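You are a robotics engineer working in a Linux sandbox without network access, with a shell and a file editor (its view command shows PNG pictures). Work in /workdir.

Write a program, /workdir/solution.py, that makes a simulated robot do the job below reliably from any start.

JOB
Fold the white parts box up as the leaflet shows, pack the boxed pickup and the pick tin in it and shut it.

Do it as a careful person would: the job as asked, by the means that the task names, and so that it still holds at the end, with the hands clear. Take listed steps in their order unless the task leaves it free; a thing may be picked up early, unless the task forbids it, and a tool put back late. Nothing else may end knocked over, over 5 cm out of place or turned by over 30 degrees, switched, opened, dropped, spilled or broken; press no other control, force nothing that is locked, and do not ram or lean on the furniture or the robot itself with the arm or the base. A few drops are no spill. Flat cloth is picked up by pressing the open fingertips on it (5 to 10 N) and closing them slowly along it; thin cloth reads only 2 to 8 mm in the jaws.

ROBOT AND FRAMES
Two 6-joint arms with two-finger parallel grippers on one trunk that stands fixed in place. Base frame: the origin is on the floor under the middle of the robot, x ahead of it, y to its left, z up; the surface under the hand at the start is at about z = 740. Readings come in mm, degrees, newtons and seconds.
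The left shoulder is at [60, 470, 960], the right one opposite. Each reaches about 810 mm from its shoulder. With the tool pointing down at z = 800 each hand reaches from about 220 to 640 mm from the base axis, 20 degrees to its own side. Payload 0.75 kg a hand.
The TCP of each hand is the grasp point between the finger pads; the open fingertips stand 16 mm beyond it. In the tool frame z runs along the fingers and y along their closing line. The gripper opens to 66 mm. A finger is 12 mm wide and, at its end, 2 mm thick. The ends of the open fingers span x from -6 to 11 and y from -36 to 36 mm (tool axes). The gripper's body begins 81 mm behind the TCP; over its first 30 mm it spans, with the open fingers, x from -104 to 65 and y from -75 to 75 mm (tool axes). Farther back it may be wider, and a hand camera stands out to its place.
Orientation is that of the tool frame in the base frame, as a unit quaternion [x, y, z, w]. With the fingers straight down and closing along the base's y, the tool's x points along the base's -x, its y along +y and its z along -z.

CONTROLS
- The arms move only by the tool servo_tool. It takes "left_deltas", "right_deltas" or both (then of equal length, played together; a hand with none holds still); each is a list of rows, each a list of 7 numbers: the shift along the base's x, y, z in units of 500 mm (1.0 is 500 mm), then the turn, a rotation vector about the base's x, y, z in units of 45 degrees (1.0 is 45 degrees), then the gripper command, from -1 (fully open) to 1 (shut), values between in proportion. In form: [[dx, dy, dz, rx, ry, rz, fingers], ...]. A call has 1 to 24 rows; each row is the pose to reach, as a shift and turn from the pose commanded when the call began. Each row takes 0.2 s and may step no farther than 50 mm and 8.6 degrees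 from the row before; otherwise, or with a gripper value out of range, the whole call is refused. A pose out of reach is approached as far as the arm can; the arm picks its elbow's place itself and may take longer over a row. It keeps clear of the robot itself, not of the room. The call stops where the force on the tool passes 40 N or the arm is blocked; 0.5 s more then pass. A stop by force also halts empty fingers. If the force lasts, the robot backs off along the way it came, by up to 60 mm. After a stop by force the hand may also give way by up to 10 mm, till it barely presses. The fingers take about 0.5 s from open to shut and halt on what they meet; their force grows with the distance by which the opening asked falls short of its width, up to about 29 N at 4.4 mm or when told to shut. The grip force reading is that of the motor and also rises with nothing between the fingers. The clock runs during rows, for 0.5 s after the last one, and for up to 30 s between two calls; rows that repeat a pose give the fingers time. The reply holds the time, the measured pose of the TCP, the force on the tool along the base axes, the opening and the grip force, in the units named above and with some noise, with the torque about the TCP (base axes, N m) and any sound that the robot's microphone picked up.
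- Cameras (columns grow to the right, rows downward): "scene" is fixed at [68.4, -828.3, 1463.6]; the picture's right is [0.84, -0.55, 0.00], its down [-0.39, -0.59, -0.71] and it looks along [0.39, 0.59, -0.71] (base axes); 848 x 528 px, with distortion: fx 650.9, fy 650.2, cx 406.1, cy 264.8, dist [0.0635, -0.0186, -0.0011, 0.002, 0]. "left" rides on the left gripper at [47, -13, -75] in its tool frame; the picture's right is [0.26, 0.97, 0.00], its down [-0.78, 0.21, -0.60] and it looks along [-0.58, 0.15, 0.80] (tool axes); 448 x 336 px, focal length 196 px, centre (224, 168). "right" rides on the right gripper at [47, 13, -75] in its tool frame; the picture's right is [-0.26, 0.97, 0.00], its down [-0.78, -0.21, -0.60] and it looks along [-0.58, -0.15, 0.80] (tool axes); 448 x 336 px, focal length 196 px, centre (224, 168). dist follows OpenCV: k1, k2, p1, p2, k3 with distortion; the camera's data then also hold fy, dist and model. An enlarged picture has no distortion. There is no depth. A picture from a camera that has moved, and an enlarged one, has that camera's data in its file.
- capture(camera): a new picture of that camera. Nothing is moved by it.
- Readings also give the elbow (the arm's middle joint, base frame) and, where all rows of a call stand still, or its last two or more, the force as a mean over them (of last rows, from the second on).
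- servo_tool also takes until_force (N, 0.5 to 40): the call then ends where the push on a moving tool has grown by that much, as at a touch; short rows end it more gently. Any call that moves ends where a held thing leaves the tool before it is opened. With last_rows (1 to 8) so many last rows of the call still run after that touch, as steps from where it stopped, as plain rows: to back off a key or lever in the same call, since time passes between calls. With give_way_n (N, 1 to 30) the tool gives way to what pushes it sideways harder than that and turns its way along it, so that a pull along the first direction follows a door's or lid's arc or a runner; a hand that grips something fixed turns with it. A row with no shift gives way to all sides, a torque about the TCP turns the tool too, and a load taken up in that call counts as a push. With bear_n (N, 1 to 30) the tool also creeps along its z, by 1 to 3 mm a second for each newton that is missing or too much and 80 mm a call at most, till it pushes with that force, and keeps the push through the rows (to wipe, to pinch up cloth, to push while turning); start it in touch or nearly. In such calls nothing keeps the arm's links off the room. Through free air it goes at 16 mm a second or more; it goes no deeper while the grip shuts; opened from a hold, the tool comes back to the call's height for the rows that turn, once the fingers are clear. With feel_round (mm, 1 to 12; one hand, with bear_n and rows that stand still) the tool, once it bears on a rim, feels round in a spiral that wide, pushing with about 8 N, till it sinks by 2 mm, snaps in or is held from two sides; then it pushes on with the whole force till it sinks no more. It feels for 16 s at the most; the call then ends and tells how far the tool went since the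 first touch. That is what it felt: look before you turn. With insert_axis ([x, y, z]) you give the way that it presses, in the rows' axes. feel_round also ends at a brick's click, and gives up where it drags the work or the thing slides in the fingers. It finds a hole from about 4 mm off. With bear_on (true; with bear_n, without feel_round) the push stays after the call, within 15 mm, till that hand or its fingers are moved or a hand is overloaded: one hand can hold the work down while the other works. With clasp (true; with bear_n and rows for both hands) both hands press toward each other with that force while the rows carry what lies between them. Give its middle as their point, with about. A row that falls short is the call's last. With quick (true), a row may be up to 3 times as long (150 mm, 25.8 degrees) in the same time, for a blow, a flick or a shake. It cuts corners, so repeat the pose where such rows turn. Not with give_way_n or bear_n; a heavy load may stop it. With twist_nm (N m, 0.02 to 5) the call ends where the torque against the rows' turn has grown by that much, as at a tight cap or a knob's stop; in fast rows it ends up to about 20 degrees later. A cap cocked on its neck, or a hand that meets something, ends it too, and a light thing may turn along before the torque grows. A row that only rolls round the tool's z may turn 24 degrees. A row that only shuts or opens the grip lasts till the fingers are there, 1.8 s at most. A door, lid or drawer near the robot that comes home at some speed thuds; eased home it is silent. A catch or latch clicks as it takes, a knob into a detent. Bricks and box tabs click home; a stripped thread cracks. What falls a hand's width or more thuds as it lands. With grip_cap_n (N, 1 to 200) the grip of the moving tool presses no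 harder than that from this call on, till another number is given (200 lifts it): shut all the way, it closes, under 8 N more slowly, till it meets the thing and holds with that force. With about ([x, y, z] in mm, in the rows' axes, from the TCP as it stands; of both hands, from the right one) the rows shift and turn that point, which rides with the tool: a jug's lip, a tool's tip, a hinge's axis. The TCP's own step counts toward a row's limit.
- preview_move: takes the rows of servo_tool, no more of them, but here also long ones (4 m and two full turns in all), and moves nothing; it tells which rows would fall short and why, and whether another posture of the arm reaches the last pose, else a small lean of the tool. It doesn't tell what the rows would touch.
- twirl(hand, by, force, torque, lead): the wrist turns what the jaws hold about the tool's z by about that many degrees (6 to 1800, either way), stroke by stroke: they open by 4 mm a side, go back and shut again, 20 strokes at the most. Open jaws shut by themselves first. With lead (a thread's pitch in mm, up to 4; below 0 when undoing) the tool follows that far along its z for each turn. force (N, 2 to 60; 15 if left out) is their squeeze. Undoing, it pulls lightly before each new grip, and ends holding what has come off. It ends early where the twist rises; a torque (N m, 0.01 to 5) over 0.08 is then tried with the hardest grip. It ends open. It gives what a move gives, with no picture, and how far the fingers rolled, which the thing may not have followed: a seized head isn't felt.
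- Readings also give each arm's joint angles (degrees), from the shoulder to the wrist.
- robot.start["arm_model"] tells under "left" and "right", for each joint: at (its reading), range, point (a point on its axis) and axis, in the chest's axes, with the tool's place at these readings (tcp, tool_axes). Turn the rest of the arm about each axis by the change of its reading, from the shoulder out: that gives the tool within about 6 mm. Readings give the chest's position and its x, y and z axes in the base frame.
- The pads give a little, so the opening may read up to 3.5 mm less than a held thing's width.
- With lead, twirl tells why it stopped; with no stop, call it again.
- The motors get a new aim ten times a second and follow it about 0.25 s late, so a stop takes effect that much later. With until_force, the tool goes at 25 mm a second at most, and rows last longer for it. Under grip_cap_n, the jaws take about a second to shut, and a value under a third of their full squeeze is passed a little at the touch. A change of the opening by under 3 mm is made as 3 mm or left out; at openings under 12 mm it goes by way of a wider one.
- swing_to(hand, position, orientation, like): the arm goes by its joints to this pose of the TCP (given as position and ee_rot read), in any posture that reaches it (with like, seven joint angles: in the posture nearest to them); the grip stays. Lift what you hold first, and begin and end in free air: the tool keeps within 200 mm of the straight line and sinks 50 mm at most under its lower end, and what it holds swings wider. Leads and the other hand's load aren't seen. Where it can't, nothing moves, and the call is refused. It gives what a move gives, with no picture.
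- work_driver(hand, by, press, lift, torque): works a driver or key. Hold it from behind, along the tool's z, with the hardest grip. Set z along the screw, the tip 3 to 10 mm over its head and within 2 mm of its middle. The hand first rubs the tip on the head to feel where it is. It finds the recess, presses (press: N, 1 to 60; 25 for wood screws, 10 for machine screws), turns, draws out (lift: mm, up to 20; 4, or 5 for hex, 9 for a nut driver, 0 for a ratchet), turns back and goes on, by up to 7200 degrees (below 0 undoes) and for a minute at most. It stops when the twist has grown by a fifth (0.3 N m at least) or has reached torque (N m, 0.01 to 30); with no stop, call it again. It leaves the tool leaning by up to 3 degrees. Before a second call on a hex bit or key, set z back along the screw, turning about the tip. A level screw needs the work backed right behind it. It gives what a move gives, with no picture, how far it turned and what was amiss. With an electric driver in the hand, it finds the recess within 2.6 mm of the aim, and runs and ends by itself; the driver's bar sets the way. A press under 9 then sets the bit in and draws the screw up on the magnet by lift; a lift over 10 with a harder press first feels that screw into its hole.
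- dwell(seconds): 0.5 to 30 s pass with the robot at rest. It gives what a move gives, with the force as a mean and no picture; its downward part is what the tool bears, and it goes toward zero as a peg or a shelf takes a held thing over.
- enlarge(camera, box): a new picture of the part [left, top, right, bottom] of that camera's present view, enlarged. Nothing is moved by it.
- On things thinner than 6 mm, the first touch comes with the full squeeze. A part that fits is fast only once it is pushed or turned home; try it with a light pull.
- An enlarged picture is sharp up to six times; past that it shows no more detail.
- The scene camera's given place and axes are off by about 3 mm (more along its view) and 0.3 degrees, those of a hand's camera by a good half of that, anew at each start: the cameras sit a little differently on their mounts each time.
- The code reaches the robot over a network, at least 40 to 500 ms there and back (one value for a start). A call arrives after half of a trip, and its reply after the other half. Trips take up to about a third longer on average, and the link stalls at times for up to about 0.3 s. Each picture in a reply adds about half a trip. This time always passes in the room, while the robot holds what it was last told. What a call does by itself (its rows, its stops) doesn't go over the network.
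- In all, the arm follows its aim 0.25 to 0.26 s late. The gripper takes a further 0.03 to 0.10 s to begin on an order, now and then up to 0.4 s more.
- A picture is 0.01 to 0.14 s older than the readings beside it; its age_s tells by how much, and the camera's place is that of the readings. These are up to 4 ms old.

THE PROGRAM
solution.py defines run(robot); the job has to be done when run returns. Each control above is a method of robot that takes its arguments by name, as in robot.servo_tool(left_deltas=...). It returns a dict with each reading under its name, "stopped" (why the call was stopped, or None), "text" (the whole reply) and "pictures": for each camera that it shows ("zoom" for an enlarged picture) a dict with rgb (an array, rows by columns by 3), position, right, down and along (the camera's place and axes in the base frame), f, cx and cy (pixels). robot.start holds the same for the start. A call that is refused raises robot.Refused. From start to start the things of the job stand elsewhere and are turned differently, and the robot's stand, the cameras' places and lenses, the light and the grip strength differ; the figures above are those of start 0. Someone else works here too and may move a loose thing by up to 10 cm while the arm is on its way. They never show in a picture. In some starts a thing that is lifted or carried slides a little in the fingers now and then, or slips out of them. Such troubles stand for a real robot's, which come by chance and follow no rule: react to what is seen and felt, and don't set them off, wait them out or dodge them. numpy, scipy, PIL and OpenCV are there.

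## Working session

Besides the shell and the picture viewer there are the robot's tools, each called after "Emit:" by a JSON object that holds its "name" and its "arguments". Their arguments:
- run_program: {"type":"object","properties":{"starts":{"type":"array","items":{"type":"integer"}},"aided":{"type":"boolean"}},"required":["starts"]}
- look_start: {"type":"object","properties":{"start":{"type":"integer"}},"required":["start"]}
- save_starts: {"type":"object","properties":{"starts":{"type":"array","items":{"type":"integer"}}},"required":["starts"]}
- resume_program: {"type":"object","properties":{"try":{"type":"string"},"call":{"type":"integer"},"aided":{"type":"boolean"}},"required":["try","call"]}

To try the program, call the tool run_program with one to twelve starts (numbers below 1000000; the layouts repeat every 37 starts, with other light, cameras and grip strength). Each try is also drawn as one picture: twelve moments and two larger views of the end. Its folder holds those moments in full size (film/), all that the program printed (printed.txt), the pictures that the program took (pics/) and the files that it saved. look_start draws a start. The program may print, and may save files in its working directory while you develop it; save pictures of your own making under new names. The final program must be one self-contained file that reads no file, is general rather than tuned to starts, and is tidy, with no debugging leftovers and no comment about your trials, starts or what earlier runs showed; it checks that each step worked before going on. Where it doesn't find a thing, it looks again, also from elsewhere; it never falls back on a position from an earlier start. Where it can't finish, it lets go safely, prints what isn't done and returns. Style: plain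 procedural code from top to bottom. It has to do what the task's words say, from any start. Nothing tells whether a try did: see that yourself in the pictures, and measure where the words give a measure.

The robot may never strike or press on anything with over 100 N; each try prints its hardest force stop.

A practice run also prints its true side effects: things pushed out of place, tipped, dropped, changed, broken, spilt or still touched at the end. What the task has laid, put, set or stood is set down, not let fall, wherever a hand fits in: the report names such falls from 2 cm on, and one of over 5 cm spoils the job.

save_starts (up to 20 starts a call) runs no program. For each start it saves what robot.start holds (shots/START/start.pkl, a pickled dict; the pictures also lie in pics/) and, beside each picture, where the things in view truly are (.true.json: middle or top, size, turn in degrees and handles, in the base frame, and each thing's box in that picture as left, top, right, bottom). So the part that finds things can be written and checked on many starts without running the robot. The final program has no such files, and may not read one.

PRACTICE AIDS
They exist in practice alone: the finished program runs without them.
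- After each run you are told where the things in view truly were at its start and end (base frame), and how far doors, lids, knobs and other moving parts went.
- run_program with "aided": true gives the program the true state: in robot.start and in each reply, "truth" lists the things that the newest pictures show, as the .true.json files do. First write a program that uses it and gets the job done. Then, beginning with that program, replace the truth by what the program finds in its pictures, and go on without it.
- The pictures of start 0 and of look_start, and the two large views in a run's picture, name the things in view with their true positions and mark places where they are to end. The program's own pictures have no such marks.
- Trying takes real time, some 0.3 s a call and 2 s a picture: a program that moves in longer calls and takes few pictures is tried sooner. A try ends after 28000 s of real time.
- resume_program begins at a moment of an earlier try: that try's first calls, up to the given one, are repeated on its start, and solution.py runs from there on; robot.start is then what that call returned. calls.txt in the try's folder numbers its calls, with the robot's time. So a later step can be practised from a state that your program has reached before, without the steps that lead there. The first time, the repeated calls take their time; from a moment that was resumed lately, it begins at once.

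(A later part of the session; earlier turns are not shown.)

```bash
cd /workdir; cat src/e_plan.py src/dev.py
```

```text
# ---------------------------------------------------------------- choosing poses

ROBOT_PLATE = (178., 850.)      # the robot's own base plate reaches to this x and this z
HAND_SHAPE = np.array(          # balls round the gripper, tool frame: x, y, z, radius
    [(0, y, z, 24) for y in (-54, -27, 0, 27, 54) for z in (-100, -125)]
    + [(0, 0, z, 38) for z in (-140, -170, -200)]
    + [(-85, 0, -110, 32), (-85, 0, -135, 32), (-50, 0, -130, 22), (50, 0, -80, 26)], float)
FRONTWARD = np.array([0., 1., 0.])
SIDEWAYS = [(abs(sideways) / 3, (finger, sideways)) for finger in (1, -1) for sideways in range(-30, 31, 10)]


def leaning(out, finger, lean=0., sideways=0.):
    """Tool axes that close along out, with one finger away from it and the hand leaning toward it."""
    upright = np.array([np.cross(finger * out, UP), -finger * out, -UP]).T
    return turn(lean * np.cross(UP, out)) @ turn(sideways * out) @ upright


def hand_balls(hand, q, gap):
    """Middles (base frame) and radii of balls round the hand and forearm, then round the fingers."""
    p, R, _, points = forward(hand, q)
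    fingers = [(0, side * (gap / 2 + .2 * back), 16 - back, 4 + .3 * back) for side in (1, -1) for back in (10, 35, 60)]
    shape = np.vstack([HAND_SHAPE, fingers])
    forearm = np.linspace(points[3], points[2], 7)[1:]
    return np.vstack([forearm, p + shape[:, :3] @ R.T]), np.r_[np.full(6, 34.), shape[:, 3]]


def arm_balls(hand, fingers_only):
    """Middles and radii of balls that fill a whole arm as it stands, or its fingers."""
    q = joints(hand)
    p, R, _, points = forward(hand, q)
    fingers = np.array([(0, side * (opening(hand) / 2 + .2 * back), 16 - back, 4 + .3 * back)
                        for side in (1, -1) for back in range(5, 65, 7)])
    balls = [(p + fingers[:, :3] @ R.T, fingers[:, 3])]
    if not fingers_only:
        bend = SHOULDER[hand] + turn(0, 0, q[0]) @ turn(0, q[1], 0) @ (UPPER_ARM * UP)
        balls += [hand_balls(hand, q, opening(hand)), (np.linspace(points[2], points[3], 13), np.full(13, 40)),
                  (np.linspace(SHOULDER[hand], bend, 13), np.full(13, 45)), (SHOULDER[hand] - [0 * UP, 90 * UP], [85, 95])]
    return [np.concatenate(column) for column in zip(*balls)]


def card_distance(points, frames):
    """Distance of points of the box frame from the nearest panel."""
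    nearest = np.full(len(points), np.inf)
    for name, (R, shift) in frames.items():
        own, poly = (points - shift) @ R, np.array(PANELS[name][3])
        beside = np.maximum(np.maximum(poly.min(0) - own[:, :2], own[:, :2] - poly.max(0)), 0)
        nearest = np.minimum(nearest, np.sqrt((beside ** 2).sum(1) + own[:, 2] ** 2))
    return nearest


def clearance(hand, q, gap, frames):
    """How far a hand keeps from the other, the robot's plate, the card and the leaflet, which leans back."""
    balls, radii = hand_balls(hand, q, gap)
    other = HANDS[hand == 'left']
    others, other_radii = hand_balls(other, ARMS[other]['q'], ARMS[other]['gap'])
    apart = (np.linalg.norm(balls[:, None] - others, axis=2) - radii[:, None] - other_radii).min() - 10
    as_read = hand_balls(hand, q - MEAN[ERRORS[hand][:6]], gap)[0]
    plate = np.linalg.norm(np.maximum(np.minimum(balls, as_read)[:, [0, 2]] - ROBOT_PLATE, 0), axis=1)
    body = in_box(balls[:-6])
    card = np.minimum(card_distance(body, frames), body[:, 2]) - radii[:-6]
    leaflet = np.maximum(NOW['leaflet'][cells(balls)] + .25 * (balls[:, 2] - BENCH), balls[:, 2] - BENCH - 280)
    return min(apart, (plate - radii).min(), card.min() + 5, (leaflet - radii).min())


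def ease(hand, q, gap, frames):
    """How far a pose keeps from the joints' limits and from all around it, roughly in mm."""
    if q is None:
        return -99.
    limits = min(2 * (67 - q[1]), q[2] - 28, q[4] - 10, 2 * (122 - q[4]), 110 - abs(q[3]), 172 - abs(q[5]))
    return limits if limits < 0 else min(limits, clearance(hand, q, gap, frames))


def easiest(hand, options, poses_of, frames=None):
    """Of (cost, option) pairs, the margin and option whose poses (point, R, tip, gap) are easiest for the arm."""
    frames, best = frames or panel_frames(MEAN[3:17]), (-np.inf, -99., None)
    for cost, option in sorted(options, key=lambda pair: pair[0]):
        if 25 - cost > best[0]:
            margin = min(25, *(ease(hand, solve(hand, *pose[:3]), pose[3], frames) for pose in poses_of(option)))
            score = margin - cost - 100 * (margin < 0)
            best = max(best, (score, margin, option), key=lambda entry: entry[0])
    return best[1:]


def choose(hand, options, poses_of, frames=None):
    margin, option = easiest(hand, options, poses_of, frames)
    log(f'  choose {hand} margin {margin:.0f}', option if len(str(option)) < 30 else '')  # DEV
    if margin < 0:
        raise Failed(f'the {hand} hand has no room for its work')
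    return option


def homeward(hand, point):
    return unit((in_box(SHOULDER[hand]) - point) * [1, 1, 0])


def postures(hand, point, yaws=range(-180, 180, 30)):
    """Tool axes, with a cost, that point down or lean back toward the hand's own shoulder."""
    axis = np.cross(UP, homeward(hand, point))
    return [(lean / 6 + abs(off) / 30 + abs(yaw) / 180, turn(lean * turn(0, 0, off) @ axis) @ turn(0, 0, yaw) @ DOWN)
            for lean in (0, 12, 24, 36, 48) for off in ((0, -35, 35) if lean else (0,)) for yaw in yaws]


# ---------------------------------------------------------------- getting about

def above(hand, point, R, tip, height):
    """The point at some height over another, drawn in toward the shoulder as far as the arm needs."""
    for back in range(0, 200, 10):
        top = np.r_[point[:2], max(point[2], height)] + back * homeward(hand, point)
        q = solve(hand, top, R, tip)
        if q is not None and q[2] > 24:
            return top
    raise Failed(f'the {hand} hand cannot get over its work')


def rise(hand, height):
    """Plan a move straight up, if the fingertips are lower than a height."""
    point, R = tool_in_box(hand, tip_of())
    if ARMS[hand]['torque'].any():
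        adopt(hand)
    if point[2] > height - 10:
        return []
    return line(hand, above(hand, point, R, tip_of(), height), R, tip_of(), ARMS[hand]['gap'], pace=25)


def flight(hand, goal, gap, height):
    """Plan the lowest clear way to the joint angles that goal gives for a height."""
    frames, ways = panel_frames(MEAN[3:17]), []
    for extra in (0, 40, 80, 130, 190):
        start = rise(hand, height + extra)
        plan = arc(hand, goal(height + extra), gap, start)
        ways.append((min(clearance(hand, q, gap, frames) for q, _, _ in plan[len(start):]), plan))
        if ways[-1][0] > 3:
            break
    if len(ways) > 1: log('  flight', hand, [round(w[0]) for w in ways])  # DEV
    return max(ways, key=lambda way: way[0])[1]


def glide(hand, plan):
    if not play({hand: plan}):
        raise Failed(f'the {hand} hand was stopped on its way')
    learn_sag(hand)


def fly(hand, point, R, tip, gap, height=95., check=False):
    """Go to a pose in free air, over anything lower than a height; check has the hand look before it sinks."""
    glide(hand, flight(hand, lambda height: solve(hand, above(hand, point, R, tip, height), R, tip), gap, height))
    if check:
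        watch(hand)
    top = above(hand, point, R, tip, min(height, point[2] + 50))
    plan = line(hand, top, R, tip, gap, pace=25) if tool_in_box(hand, tip)[0][2] > top[2] + 10 else []
    if np.linalg.norm(tool_in_box(hand, tip)[0] - point) > 5 or plan:
        glide(hand, line(hand, point, R, tip, gap, pace=20, after=plan))


def choose_parking(hand):
    """Turn the resting arm as far outward as it takes to clear the scene camera's view of the bench."""
    eye, scored = camera_pose(NOW['overview'])[0], []
    for outward in range(0, 121, 20):
        spin = turn(0, 0, outward * np.sign(SHOULDER[hand][1]))
        q = inverse(hand, SHOULDER[hand] + spin @ [240, 0, -10], spin @ DOWN)
        p, _, _, points = forward(hand, q)
        arm = np.vstack([np.linspace(a, b, 8) for a, b in zip(points[1:4], [points[2], points[3], p])])
        inside = ([300, 500] - np.abs(onto_bench(eye, arm)[:, :2] - [430, -30])).min(1)
        scored.append((inside.clip(0, 100).sum() + outward, outward, q))
    ARMS[hand]['parked'] = min(scored)[2]


def park(*hands, height=110.):
    for hand in hands:
        if np.abs(ARMS[hand]['q'] - ARMS[hand]['parked']).max() > 6:
            glide(hand, flight(hand, lambda _: ARMS[hand]['parked'], FULL, height))


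def lowest_tip(R):
    """The corner of the closed fingertips that meets a level face first."""
    return tip_of() - np.clip(R[2] * [40, 14, 0], [-6, -2, 0], [6, 2, 0])


def touch_down(hand, point, R, tip, gap, force, approach=16 * UP):
    """Set a point of the tool on the work from above and press on it."""
    fly(hand, point + approach, R, tip, gap, check=True)
    glide(hand, line(hand, point + 6 * UP, R, tip, gap, pace=4))
    plan = line(hand, point, R, tip, gap, pace=3)
    if not play({hand: line(hand, point, R, tip, gap, push=-force * UP, after=plan)}):
        raise Failed(f'the {hand} hand was stopped as it pressed')


def holds(hand, spots):
    """Ways to press on some spots of the blank, given best first, with the hand leaning to its own side."""
    origin, axes = box_pose()
    return [(4 * rank + abs(lean - 24) / 6 + abs(yaw) / 180,
             (np.r_[spot, 2 * HALF_CARD], turn(0, 0, yaw) @ turn(0, way * lean, 0) @ DOWN))
            for rank, spot in enumerate(spots) if (origin + axes[:, :2] @ spot)[0] > NOW['edge'] + 20
            for yaw in range(-180, 180, 20) for lean in (12, 24, 36, 45) for way in (1, -1)
            if way * sin(yaw + MEAN[2]) * SHOULDER[hand][1] > 250]


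def hold_down(hand, spots):
    """Hold the blank on the bench with both fingertips of the open hand."""
    if not ARMS[hand]['torque'].any():
        park(HANDS[hand == 'left'])
        point, R = choose(hand, holds(hand, spots), lambda option: [(*option, tip_of(), FULL)])
        touch_down(hand, point, R, lowest_tip(R), FULL, 15)


def lift_off(*hands):
    """Take the pressure off first, so that nothing is dragged, then rise."""
    plans = {}
    for hand in hands:
        point, R = tool_in_box(hand, tip_of())
        plans[hand] = line(hand, point + 2 * UP, R, tip_of(), ARMS[hand]['gap'])
        plans[hand] = line(hand, point + 12 * UP, R, tip_of(), ARMS[hand]['gap'], after=plans[hand])
    play(plans)


# ---------------------------------------------------------------- looking

def close_up():
    origin, axes = box_pose()
    return photo('scene', origin + axes @ [0, -70, 0], 230)


def watch(hand):
    """Make sure, from where the hand is, that the blank is where it was."""
    before = MEAN[PLACE].copy()
    if not (look([photo(hand)], 2) or look([close_up()], 6)) or np.abs(MEAN[PLACE] - before).max() > 14:
        raise Failed('the box is not where it was')


def view_from(hand, point, yaw=0., lean=0.):
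    """A picture from the hand, held about so with its fingertips at a point; None if it cannot get there."""
    options = [(cost + abs(turn_of(R @ DOWN.T)[2] - yaw) / 10 + abs(np.degrees(np.arccos(-R[2, 2])) - lean) / 2, R)
               for cost, R in postures(hand, point)]
    margin, R = easiest(hand, options, lambda R: [(point, R, tip_of(), FULL)])
    if margin > 0:
        fly(hand, point, R, tip_of(), FULL)
        return photo(hand)


def views(*spots):
    """Pictures of the bench: the scene camera's, then the hands' from high over some spots (hand, x, y)."""
    park(*HANDS)
    yield photo('scene')
    for hand, x, y in spots:
        picture = view_from(hand, in_box([x, y, BENCH + 230]))
        if picture:
            yield picture
        park(hand)


def find_blank(moved=8., unsure=None):
    """Look for the blank where it should be, then all over the bench."""
    if moved and look([close_up()], moved, unsure):
        return
    for picture in views(('right', 380, -200), ('left', 380, 50), ('right', 380, -350)):
        for place in search(picture):
            expect(PLACE, place, [30, 30, 5])
            if look([picture], 1, unsure):
                look([close_up()], 3)
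                return
    raise Failed('the box is nowhere to be seen')


def arms_hide(creases):
    """Whether the arms stand between the scene camera and some panels."""
    corners = [corners for name, corners in zip(PANELS, panel_corners()) if name in creases]
    return sample(behind_robot(NOW['overview']), project(NOW['overview'], np.vstack(corners))[None]).mean() > .2


def measure(hand, **unsure):
    """See where some creases have come to rest; each is given as (least, likeliest, most)."""
    for crease, (_, likeliest, _) in unsure.items():
        MEAN[FOLD[crease]] = likeliest
    unsure = {crease: (least, most) for crease, (least, _, most) in unsure.items()}
    near = photo(hand)
    if arms_hide(unsure):
        park(hand)
    if not look([close_up(), near], 6, unsure):
        let_go()
        find_blank(0, unsure)


def calibrate(hand):
    """Find the arm's joint and camera errors from views of the flat blank."""
    side, seen = (1 if hand == 'left' else -1), 0
    for height, v, lean, yaw in ((170, 90, 12, 0), (70, 70, 0, 60), (70, 70, 12, -60), (70, 50, 36, 0), (70, 90, 24, 30)):
        spots = [np.array([u, side * (v + more), height]) for more in (0, 70, 140) for u in (-30., 40.)]
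        picture = next(filter(None, (view_from(hand, spot, side * yaw, lean) for spot in spots)), None)
        seen += bool(picture) and look([picture])
    park(hand)
    if seen < 3:
        raise Failed(f'the {hand} hand cannot see the blank')


import pickle, time
from PIL import Image
np.set_printoptions(precision=1,suppress=True,linewidth=220)
DEV=dict(truth={},n=0,fresh=set(),seen=set())
def log(*a):
    with open('log.txt','a') as f: print(*a,file=f)
TRUE={'left side':'far side','right side':'near side','left front ear':'far front ear','right front ear':'near front ear','left back ear':'far back ear','right back ear':'near back ear','front wall':'front','wall top':'top','inner wall':'inner','back wall':'back','lid':'lid','left lid wing':'far wing','right lid wing':'near wing','lid flap':'flap'}
SHORT=dict(zip(TRUE.values(),'Sf Sn Eff Efn Ebf Ebn F T I B L Wf Wn P'.split()))
def note(r):
    DEV['calls']=DEV.get('calls',0)+1
    if 'truth' in r: DEV['fresh']=set()
    if 'left_position' in r: DEV['seen']=set()
    for t in r.get('truth',[]):
        k=t['name'].replace('white parts box ',''); k=TRUE.get(k,k); DEV['truth'][k]=t; DEV['fresh'].add(k); DEV['seen'].add(k)
    if r.get('stopped'): log('   STOP',r['stopped'][:200])
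    if 'left_position' in r:
        for l in r['text'].split('\n'):
            if l.strip() and not l.startswith(('left_','right_','time','chest','left joints','right joints','stop','truth')): log('   >>',l[:250])
def truth():
    T=DEV['truth']
    if 'white parts box' not in T: return ''
    b=T['white parts box']
    return ' '.join(f"{v}={T[k]['now']:.0f}" for k,v in SHORT.items() if k in DEV['fresh'] and abs(T[k]['now'])>0.5)+(f" box={b['centre'][0]:.0f},{b['centre'][1]:.0f},{b['centre'][2]:.0f},{(b['yaw']%360)-180:.0f} t{b['tilt']}" if 'white parts box' in DEV['fresh'] else '')
def belief():
    sd=np.sqrt(np.diag(COVARIANCE))
    return ' '.join(f"{v}={angle(k):.0f}"+(f"~{sd[FOLD[k]]:.0f}" if sd[FOLD[k]]>1.5 else '') for k,v in SHORT.items() if abs(angle(k))>1)+f" box={MEAN[0]:.1f},{MEAN[1]:.1f},{MEAN[2]:.1f}"
def rep(tag,hand,tip=None):
    tip=tip_of() if tip is None else tip
    p,R=tool_in_box(hand,tip); o,ax=box_pose(); p0,R0=forward(hand,ARMS[hand]['q'])[:2]; r=NOW['reply']
    log(f"{tag} {hand[0]} #{DEV.get('calls')} tip={p} miss={p-(p0+R0@tip-o)@ax} F={np.round(np.array(r[hand+'_wrist_force'])@ax).astype(int)} w={opening(hand)}/{r[hand+'_grip_force']} |",changes())
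def keep(name,im):
    DEV['n']+=1; Image.fromarray(im).save(f"s{DEV['n']:03d}_{name}.png")
def overlay(c,x,shown,good):
    k=2 if c['rgb'].shape[1]<500 else 1; im=cv2.resize(np.ascontiguousarray(c['rgb']),None,fx=k,fy=k,interpolation=cv2.INTER_CUBIC)
    if len(shown):
        eye,R,fr=view_of(c,x); at=pixels(c,(edge_points(eye,fr)[0][shown]-eye)@R)
        for p,g in zip(at,good): cv2.circle(im,tuple(int(v) for v in np.round((p+.5)*k-.5)),1,(0,255,0) if g else (255,0,0),-1)
    return im
def show_fit(c,x,shown,good,moved):
    DEV.setdefault('fits',[]).append(f"{c['camera'][0]}{good.sum()}/{len(shown)}")
    if DEV.get('offline'): DEV.setdefault('ims',[]).append((c,x.copy(),shown,good))
def keep_look(pictures,moved,unsure):
    DEV['fits']=[]; DEV['before']=MEAN.copy()
    if DEV.get('offline'): return
    DEV['n']+=1
    pickle.dump(([dict((k,v) for k,v in c.items() if k not in('grey','free','open')) for c in pictures],moved,unsure,MEAN.copy(),COVARIANCE.copy(),NOW['mount'],dict(DEV['truth']),set(DEV['seen']),{h:np.r_[joints(h),opening(h)] for h in HANDS}),open(f"p{DEV['n']:03d}.pkl",'wb'))
def done_look(fits,unsure):
    T=DEV['truth']; errs={k:angle(k)-T[k]['now'] for k in CREASES if k in DEV['seen']}
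    out=f"  look{DEV['n']} {'' if fits else 'NOFIT '}{' '.join(DEV['fits'])} "+' '.join(f"{SHORT[k]}={angle(k):.0f}~{doubt(k):.0f}"+(f"({T[k]['now']:.0f})" if k in T else '') for k in CREASES if k in unsure or abs(errs.get(k,0))>4)
    if 'white parts box' in T: out+=f" box={MEAN[:3]} off={MEAN[:3]-true_place()}"
    bad=[k for k in errs if abs(errs[k])>5]
    if bad and fits: out+=' BAD'
    if DEV.get('assist') and not DEV.get('offline'):
        for k in bad: expect(FOLD[k],T[k]['now'],1.5)
    log(out); DEV['seen']=set()
def snap(name,at=(0,0,0),half=150):
    o,ax=box_pose(); c=photo('scene',o+ax@np.array(at,float),half); keep(name,c['rgb']); return c
def from_truth():
    note(NOW['robot'].start); DEV['calls']=0; b=DEV['truth']['white parts box']; MEAN[:3]=b['centre'][0],b['centre'][1],b['yaw']%360-180
import os
def checkpoint(name):
    pickle.dump((MEAN.copy(),COVARIANCE.copy(),ARMS,{k:v for k,v in NOW.items() if k!='robot'},DEV,PLACES),open(f'cp_{name}.pkl','wb')); log(f"CHECKPOINT {name} call {DEV['calls']}")
def restore(robot,run,name):
    m,c,a,n,d,pl=pickle.load(open(f'/workdir/runs/{run}/cp_{name}.pkl','rb')); MEAN[:]=m; COVARIANCE[:]=c; ARMS.update(a); NOW.update(n,robot=robot); DEV.update(d); PLACES.update(pl)
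def felt(hand,tip):
    q=joints(hand); qc=inverse(hand,*ARMS[hand]['command'])+MEAN[ERRORS[hand][:6]]; sag,fr=sag_and_friction(hand,q,ARMS[hand]['torque'])
    lead=qc+sag+ARMS[hand]['sag']-q-fr*ARMS[hand]['way']; p,R,ax,pts=forward(hand,q); J=np.cross(ax,p+R@tip-pts)/1000
    w=1/(STIFFNESS*(fr+.08)); return np.linalg.lstsq(J*w[:,None],lead*STIFFNESS*w,rcond=None)[0]@box_pose()[1]
def true_place():
    b=DEV['truth']['white parts box']; return np.array([b['centre'][0],b['centre'][1],b['yaw']%360-180.])
def probe(hand,poses):
    p0,R0=ARMS[hand]['command']
    r=NOW['robot'].preview_move(**{hand+'_deltas':[[*map(float,(p-p0)/500),*map(float,turn_of(R@R0.T)/45),-1.] for p,R in poses]}); DEV['calls']+=1
    return r['text']
def show_room(c,bare,behind):
    im=from_above(c,c['rgb']); im[bare]=im[bare]*.7+[0,70,0]; im[behind]=im[behind]*.6+[100,0,0]; im[cells([NOW['edge'],0])[0]]=255,255,0
    keep('room',np.uint8(im[::-1,::-1].clip(0,255))); log('  edge',NOW['edge'])
def item_truth(item):
    t=DEV['truth'].get({'pickup':'boxed pickup','tin':'pick tin'}[item]); return None if t is None else np.r_[t['centre'],t['yaw'],t['tilt']]
def show_item(c,item,fits):
    log(f"  see {item} {c['camera'][0]}",[(p[:3],round(float(m),1)) for p,m in fits],'||',item_truth(item))
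    if not DEV.get('offline'):
        DEV['n']+=1; pickle.dump((dict((k,v) for k,v in c.items() if k not in('grey','free','open')),MEAN.copy(),item,NOW['mount'],dict(DEV['truth'])),open(f"i{DEV['n']:03d}.pkl",'wb'))
def changes():
    T=DEV['truth']; last=DEV.setdefault('last',{}); out=[]
    for k,v in SHORT.items():
        if k in T and abs(T[k]['now']-last.get(k,0))>(.7 if k in('front','far side','near side') else 1.5): last[k]=T[k]['now']; out.append(f"{v}={last[k]:.0f}")
    if 'white parts box' in T:
        p=np.r_[true_place(),T['white parts box']['tilt']]
        if np.abs(p-last.get('box',0)).max()>1.5: last['box']=p; out.append('box=%.0f,%.0f,%.0f t%.0f'%tuple(p))
    return ' '.join(out)

def fine(tag,hand='left'):
    T=DEV['truth']
    if 'white parts box' not in T: return
    b=T['white parts box']; r=NOW['reply']; p,R=tool_in_box(hand,tip_of())
    log(tag,f"tip={p} lean={np.degrees(np.arcsin(-R[1,2])):.1f} F={np.round(np.array(r[hand+'_wrist_force'])@box_pose()[1])} w={opening(hand)}/{r[hand+'_grip_force']}",' '.join(f"{SHORT[k]}={T[k]['now']:.1f}" for k in ('front','top','inner') if k in T),b['centre'],b['tilt'])
```

```bash
cd /workdir; cat src/f_fold.py
```

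```text
# ---------------------------------------------------------------- sliding the blank

def slide(goal):
    """Press closed fingertips on the blank and slide it toward a place (x, y, turn); turning takes both hands."""
    shift, spin = np.r_[goal[:2] - MEAN[:2], 0] @ turn(0, 0, MEAN[2]), np.clip(goal[2] - MEAN[2], -35, 35)
    front = [(0, 110), (0, 165), (55, 110), (55, 165)] if angle('front') + angle('top') < 2 else []
    empty = not any(packed(item) for item in PLACES)

    def grip(hand, spots):
        return easiest(hand, holds(hand, spots), lambda option: [
            (point, option[1], tip_of(), 0) for point in (option[0], turn(0, 0, spin) @ option[0] + shift)])

    grips = {'left': grip('left', front + [(0, 20), (35, 20)] * empty), 'right': grip('right', [(0, -210), (0, -160), (35, -210)])}
    if abs(spin) < 2.5 or min(margin for margin, _ in grips.values()) < 3:
        spin = 0.
        grips = {'right': grip('right', [(0, -20), (35, -20)] * empty + [(0, -160), (0, -210)])}
        if grips['right'][0] < 3:
            grips = {'left': grip('left', [(0, -20), (35, -20)] * empty + front)}
    log('  slide', MEAN[:3], goal, {hand: round(grip[0]) for hand, grip in grips.items()})  # DEV
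    count, plans = int(max(2, (np.linalg.norm(shift) + 4 * abs(spin)) / 8)), {}
    for hand, (margin, hold) in grips.items():
        if margin < 0:
            raise Failed('no hand can slide the box')
        touch_down(hand, *hold, lowest_tip(hold[1]), 0, 9)
    for hand, (_, (point, R)) in grips.items():
        path = [turn(0, 0, part * spin) @ point + part * shift for part in np.linspace(0, 1, count + 1)]
        plans[hand] = [step_at(hand, b, R, lowest_tip(R), 0, 4 * unit(b - a) - 9 * UP) for a, b in zip(path, path[1:])]
        plans[hand].append(step_at(hand, path[-1], R, lowest_tip(R), 0, -9 * UP))
    play(plans)
    lift_off(*grips)
    MEAN[PLACE] = goal[0], goal[1], MEAN[2] + spin


def work_x(panel=''):
    """The floor's x for work on a panel: well on the bench, and for the far ones well off the leaflet."""
    room = NOW['leaflet'][cells([(540, y) for y in range(-280, 80, 20)])].min() if panel.startswith('far') else 99
    return max(392 - np.clip(50 - room, 0, 36), NOW['edge'] + 98)


def bring_to(y, panel=''):
    """Slide the blank, square to the bench, to where a panel is in reach."""
    goal = np.array([work_x(panel), y, 0])
    for _ in range(7):
        if (np.abs(goal - MEAN[PLACE]) < [12, 20, 6]).all():
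            return
        let_go()
        slide(goal)
        park(*HANDS)
        find_blank()
    raise Failed('the box does not slide to its place')


# ---------------------------------------------------------------- folding with one hand
# One fingertip presses on the card inside a crease. The other takes the panel by its cut edge,
# and the hand rolls about the first. Card springs back to about 0.6 of a fold, so it takes a
# few bites, and the last one folds the panel far over.

PINCHES = {     # crease: a point on it, the way out from it, the panel's width
    'far side': ((86.5, -15), (1, 0), 51.7), 'near side': ((-86.5, -15), (-1, 0), 51.7),
    'far wing': ((82.5, -222), (1, 0), 44.), 'near wing': ((-82.5, -222), (-1, 0), 44.),
    'flap': ((0, -287), (0, -1), 44.7), 'top': ((0, 132.5), (0, 1), 56.8)}


def bite(hand, crease, fold, overfold):
    """Roll up a panel that stands at the angle fold, a high one to overfold; gives where it should come to rest."""
    hinge, out, width = PINCHES[crease]
    out = np.r_[out, 0.]
    reach, depth = width * cos(fold) + HALF_CARD * sin(fold), max(0, width * sin(fold) - 3)
    spare = 5 if fold < 55 else 9
    inset = np.clip(FULL - spare - reach, 5, 8 if fold < 10 else 45)
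    most = min(42, np.degrees(np.arctan2(27, inset)))
    anchor = np.r_[hinge, 2 * HALF_CARD] - inset * out
    gap = min(FULL, inset + reach + spare)

    def sticking(roll):
        """The panel's angle while its edge stays on the finger where it was taken."""
        return roll + np.degrees(np.arcsin(min(.95, (depth + inset * sin(roll)) / width)))

    def span(roll, fold):
        """The opening at which the outer finger holds the panel at an angle."""
        if fold - roll < 90:
            return width * cos(fold - roll) + HALF_CARD * sin(fold - roll) + inset * cos(roll) - 3 * sin(roll)
        return (HALF_CARD + inset * sin(fold) + 3.3 * cos(fold)) / sin(fold - roll)

    def pose(option, roll, gap):
        finger, sideways = option
        tip = tip_of(gap, finger) + [6 * finger * np.sign(sideways), 0, 0]
        return anchor, leaning(out, finger, -roll, sideways), tip, gap

    def steps(stages, squeeze):
        return {hand: [step_at(hand, *pose(option, roll, gap)[:3], max(0, gap - squeeze), -17 * UP) for roll, gap in stages]}

    rolling = [(roll, span(roll, sticking(roll))) for roll in np.linspace(0, most, 18)]
    while -width * cos(overfold) > inset - 2 + (width * sin(overfold) - HALF_CARD) * sin(most) / cos(most):
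        overfold -= 1
    closing = [(most, gap) for gap in np.linspace(rolling[-1][1], span(most, overfold), 9)[1:]] if fold > 32 else []
    option = choose(hand, SIDEWAYS, lambda option: [pose(option, *stage) for stage in [(0, gap)] + rolling[5::4] + closing[-1:]])
    tilt = -2.8 if fold < 4 else 0
    touch_down(hand, *pose(option, tilt, gap), 17)
    rep(f'bite {crease} {fold:.0f}', hand, pose(option, 0, gap)[2])  # DEV
    if not closing:
        play(steps([(tilt, inset + reach)], FULL), grip_cap_n=10.5)
        log(f'  gripped {opening(hand)} expected {inset + reach:.1f}')  # DEV
        for part in (rolling[:6], rolling[6:9], rolling[9:12], rolling[12:]) if fold < 12 else [rolling[1::2]]:
            play(steps(part, FULL))
            if fold < 12: rep('   roll', hand, pose(option, 0, opening(hand))[2])  # DEV
    elif play(steps([(0, inset + reach)] + rolling[1::2], 2), grip_cap_n=10):
        play(steps(closing, 2), grip_cap_n=18)
    rep(f'done inset {inset:.0f}', hand, pose(option, 0, opening(hand))[2])  # DEV
    gap = min(FULL, opening(hand) + 2)
    anchor, R = tool_in_box(hand, pose(option, 0, gap)[2])
    plan = [step_at(hand, anchor, R, pose(option, 0, gap)[2], gap, -5 * UP)
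            for gap in np.linspace(gap, FULL, 2 + int((FULL - gap) / 7))[1:]]
    tip = pose(option, 0, FULL)[2]
    plan = line(hand, anchor + 3 * UP, R, tip, FULL, after=plan + plan[-1:])
    away = above(hand, anchor - 45 * R[:, 2] + 45 * UP, R, tip, 0)
    play({hand: line(hand, away, R, tip, FULL, pace=20, after=plan)})
    return max(fold, .6 * (overfold if closing else sticking(most)) - 6)


def fold_up(hand, crease, goal, overfold, y):
    """Bite after bite, till the panel rests at the goal's angle or higher."""
    for attempt in itertools.count():
        if angle(crease) >= goal:
            return
        if attempt == 8:
            raise Failed(f'the {crease} does not stay up')
        bring_to(y, crease)
        fold = angle(crease)
        rest = bite(hand, crease, fold, overfold)
        ears = {ear: (-26, angle(ear), 4) for ear in carried_by(crease)[1:] if rest > 60}
        measure(hand, **{crease: (max(fold - 15, -2), rest, rest + 14)}, **ears)


def curl_inner_wall():
    """Two bites bend the inner wall up far enough for a fingertip to get under it."""
    for _ in range(5):
        fold = angle('top') + angle('inner')
        if fold >= 13:
            return
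        bring_to(FRONT_WORK)
        bite('left', 'top', fold, 100)
        expect(FOLD['top'], 4 if fold < 4 else 9, .5)
        measure('left', inner=(-10, angle('top'), 30))
    raise Failed('the inner wall does not come up')


# ---------------------------------------------------------------- folding with both hands

def press_side(hand, side):
    """Closed fingertips press a standing side wall far over, so that it springs back to upright."""
    s = 1 if side == 'far' else -1
    inward = np.array([-s, 0, 0.])

    def pose(R, fold, force):
        along, across = sin(fold) * UP - cos(fold) * inward, sin(fold) * inward + cos(fold) * UP
        return np.array([s * 86.5, -15, HALF_CARD]) + 43 * along - HALF_CARD * across, R, tip_of(), 0, force * across

    start = min(52, angle(side + ' side') - 18)
    options = [(abs(lean) / 3 + abs(back) / 3, turn(lean, 0, 0) @ turn(0, back, 0) @ turn(0, 0, yaw) @ DOWN)
               for lean in (0, 12, 24) for back in (0, -12) for yaw in (90, -90)]
    R = choose(hand, options, lambda R: [pose(R, fold, 0)[:4] for fold in (start, 170)])
    fly(hand, *pose(R, start, 0)[:4], check=True)
    play({hand: through(hand, [pose(R, *stage) for stage in ((70, 0), (90, .5), (110, 1.5), (130, 2.5), (145, 4))])})
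    for stage in ((152, 6), (158, 9), (162, 12), (165, 15), (168, 18), (171, 21)):
        free = play({hand: through(hand, [pose(R, *stage)])})
        rep(f'press {side} {stage}', hand)  # DEV
        if not free or tool_in_box(hand, tip_of())[0][2] < 24:
            break
    play({hand: through(hand, [pose(R, *stage) for stage in ((150, 2), (130, 1), (110, 0), (90, 0), (65, 0))])})
    play({hand: rise(hand, 95)})
    measure(hand, **{side + ' side': (68, 88, 96)}, **{f'{side} {end} ear': (-28, -20, 2) for end in ('front', 'back')})


def fold_ear(hand, side, end):
    """Low down, the outer finger sweeps an ear in; then the inner one pinches it flat to the side wall."""
    s, e = (1 if side == 'far' else -1), (1 if end == 'front' else -1)
    inward, onward = np.array([-s, 0, 0.]), np.array([0, e, 0.])
    ear = f'{side} {end} ear'

    def pose(option, outer, fold, gap, force=0.):
        """One finger's corner on the ear's outer face; the inner one has the other outside the wall."""
        finger, lean = option
        along, across = sin(fold) * inward + cos(fold) * onward, cos(fold) * inward - sin(fold) * onward
        point = np.array([s * 86.5, e * 79, 9.5 + 15 * sin(lean)]) + 44 * along - HALF_CARD * across
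        gap += 0 if outer else 44 * sin(fold)
        R = leaning(inward, finger, -4 if outer else 4, s * e * lean)
        tip = tip_of(gap, finger if outer else -finger) - [6 * np.sign(onward @ R[:, 0]), 0, 0]
        return point, R, tip, gap, force * across

    sweep = [(True, min(angle(ear), 0) - 24, 44), (True, 0, 36, .5)] + [(True, fold, 30, 1.2) for fold in range(20, 101, 20)]
    sweep += [(True, fold, 30) for fold in (80, 55, 30)]
    pinch = [(False, max(angle(ear), 50) - 25, 17)] + [(False, fold, 9, 1) for fold in (60, 80, 100)]
    pinch += [(False, 120, 6), (False, 140, 4), (False, 158, 2), (False, 175, 0), (False, 176, 0), (False, 177, 0)]
    pinch += [(False, 150, 8), (False, 120, 12), (False, 95, 14), (False, 70, 15)]
    stroke = sweep if angle(ear) < 42 else pinch
    options = [(abs(lean - 20) / 2, (finger, lean)) for finger in (1, -1) for lean in (12, 20, 28)]
    option = choose(hand, options, lambda option: [pose(option, *stage)[:4] for stage in stroke[::3]])
    fly(hand, *pose(option, *stroke[0])[:4], height=80, check=True)
    for first in range(1, len(stroke), 3):
        for _ in range(2):
            if play({hand: through(hand, [pose(option, *stage) for stage in stroke[first:first + 3]])}, grip_cap_n=15):
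                break
            if first > 6:
                break
        rep(ear, hand, pose(option, *stroke[first:first + 3][-1])[2])  # DEV
    play({hand: rise(hand, 95)})
    wall = {side + ' side': (76, angle(side + ' side'), 92)}
    measure(hand, **wall, **{ear: (-24, 53, 70) if stroke is sweep else (30, 95, 104)})


def back_ears(hand):
    """Stand the open fingers on the floor right behind the front ears, so that the front wall cannot push them in."""
    point = np.array([0, 63, 2 * HALF_CARD])
    R = choose(hand, [(abs(lean - 42), turn(lean, 0, 0) @ turn(0, 0, 90) @ DOWN) for lean in (38, 42, 46)],
               lambda R: [(point, R, lowest_tip(R), FULL)], frames_with(front=90, top=45, inner=25))
    touch_down(hand, point, R, lowest_tip(R), FULL, 16, approach=[0, -14, 12])


def on_inner_wall(option, folds, along, force=0., off=0.):
    """One fingertip on the inner wall's outer face, some way along from its crease; the other backs the front wall."""
    finger, sideways = option
    frames = panel_frames(np.r_[folds, np.zeros(11)])
    axes, shift = frames['inner']
    point = axes @ [0, 139.5 + along, -HALF_CARD] + shift + off * FRONTWARD
    across, up = 83.1 - point[1], point[2] - 14
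    if sum(folds) < 165:
        lean, gap = np.interp(folds[0], [0, 60], [42, 55]), np.interp(folds[0], [15, 75], [0, FULL])
    else:
        lean, gap = np.clip(np.degrees(np.arctan2(up, across)), 0, 55), min(FULL, np.hypot(up, across))
    push = force * frames['top' if along < 10 else 'inner'][0][:, 2]
    return point, leaning(FRONTWARD, finger, lean, sideways), tip_of(gap, finger), gap, push


def stroke_front(hand, stages):
    option = choose(hand, SIDEWAYS, lambda option: [on_inner_wall(option, *stage)[:4] for stage in stages[::3]],
                    frames_with(front=90, top=90, inner=90))
    fly(hand, *on_inner_wall(option, *stages[0])[:4], check=True)
    follow(hand, [on_inner_wall(option, *stage) for stage in stages[1:]], grip_cap_n=200)
    return option


def break_wall_top(hand):
    """A fingertip under the curled inner wall raises the front wall against the ears. It then pushes close to
    the inner wall's crease, so that the crease of the narrow top gives, which would else stay stiff."""
    front, top, inner = now = angle('front'), angle('top'), angle('inner')
    rising = [((fold, top + along / 4, inner + along / 2.5), along, 1.5)
              for fold, along in ((15, 36), (30, 36), (45, 30), (60, 22), (75, 13), (88, 7)) if fold > min(front, 80)]
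    stages = [(now, rising[0][1], 0, 32), (now, rising[0][1], .5, 8)] + rising
    stages += [((90, fold, inner + 10), 7, force) for fold, force in ((top + 8, 7), (30, 12), (46, 14), (58, 14))]
    stroke_front(hand, stages + [((fold, 30, inner + 4), 12) for fold in (82, 58, 34)])
    play({hand: rise(hand, 130)})
    MEAN[FOLD['inner']] += 3


def roll_front(hand):
    """Roll the inner wall over the ears, pinch the double wall and drag its tabs into their slots."""
    front, top, inner = now = angle('front'), angle('top'), angle('inner')
    if top + inner < 75:
        stages = [(now, 22, 0, 25), (now, 22, .5, 5)] + [((fold, top + 5, inner + 5), 22, 1.5) for fold in (62, 76) if fold > front]
        stages += [((86, max(top + 5, 42), 32), 22, 2), ((87, 60, 32), 23, 3)]
    else:
        stages = [((88, 50, 30), 30, 0, off) for off in (65, 35, 15, 0)]
    stages += [((87, 78, 32), 26, 3), ((88, 86, 38), 34, 2), ((90, 84, 52), 43), ((90, 86, 64), 44)]
    stages += [((90, 80, 81), 44), ((90, 66, 104), 44), ((90, 58, 121), 44)]
    finger, sideways = stroke_front(hand, stages)
    point, R = np.array([0, 78.5, 13]), leaning(FRONTWARD, finger, 0, sideways)
    for _ in range(4):
        play({hand: line(hand, point, R, tip_of(), 0, least=10)})
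        rep('pinch', hand)  # DEV
        if opening(hand) < 9:
            break
    for down, force, squeeze in ((0, 8, 18), (2, 14, 18), (4, 16, 14), (6, 14, 10)):
        play({hand: line(hand, point - down * UP, R, tip_of(), 0, -force * UP, least=5)}, grip_cap_n=squeeze)
        fine('drag')  # DEV
    play({hand: line(hand, point - 6 * UP, R, tip_of(), 30, -6 * UP, least=3)})
    play({hand: rise(hand, 95)})
    fine('up')  # DEV


def lock_front(hand):
    """Press the top of the double wall square over each tab; True if both have clicked into their slots."""
    for u in (47, -47):
        point = np.array([u, 76.5, 55.])
        R = choose(hand, postures(hand, point, (-90, 90)), lambda R: [(point, R, tip_of(), 0)])
        touch_down(hand, point, R, lowest_tip(R), 0, 3)
        for force in (12, 20, 25, 25):
            if not play({hand: line(hand, point, R, lowest_tip(R), 0, -force * UP, least=5)}):
                break
        fine('lock')  # DEV
        lift_off(hand)
    return NOW['clicks'] >= 2
```

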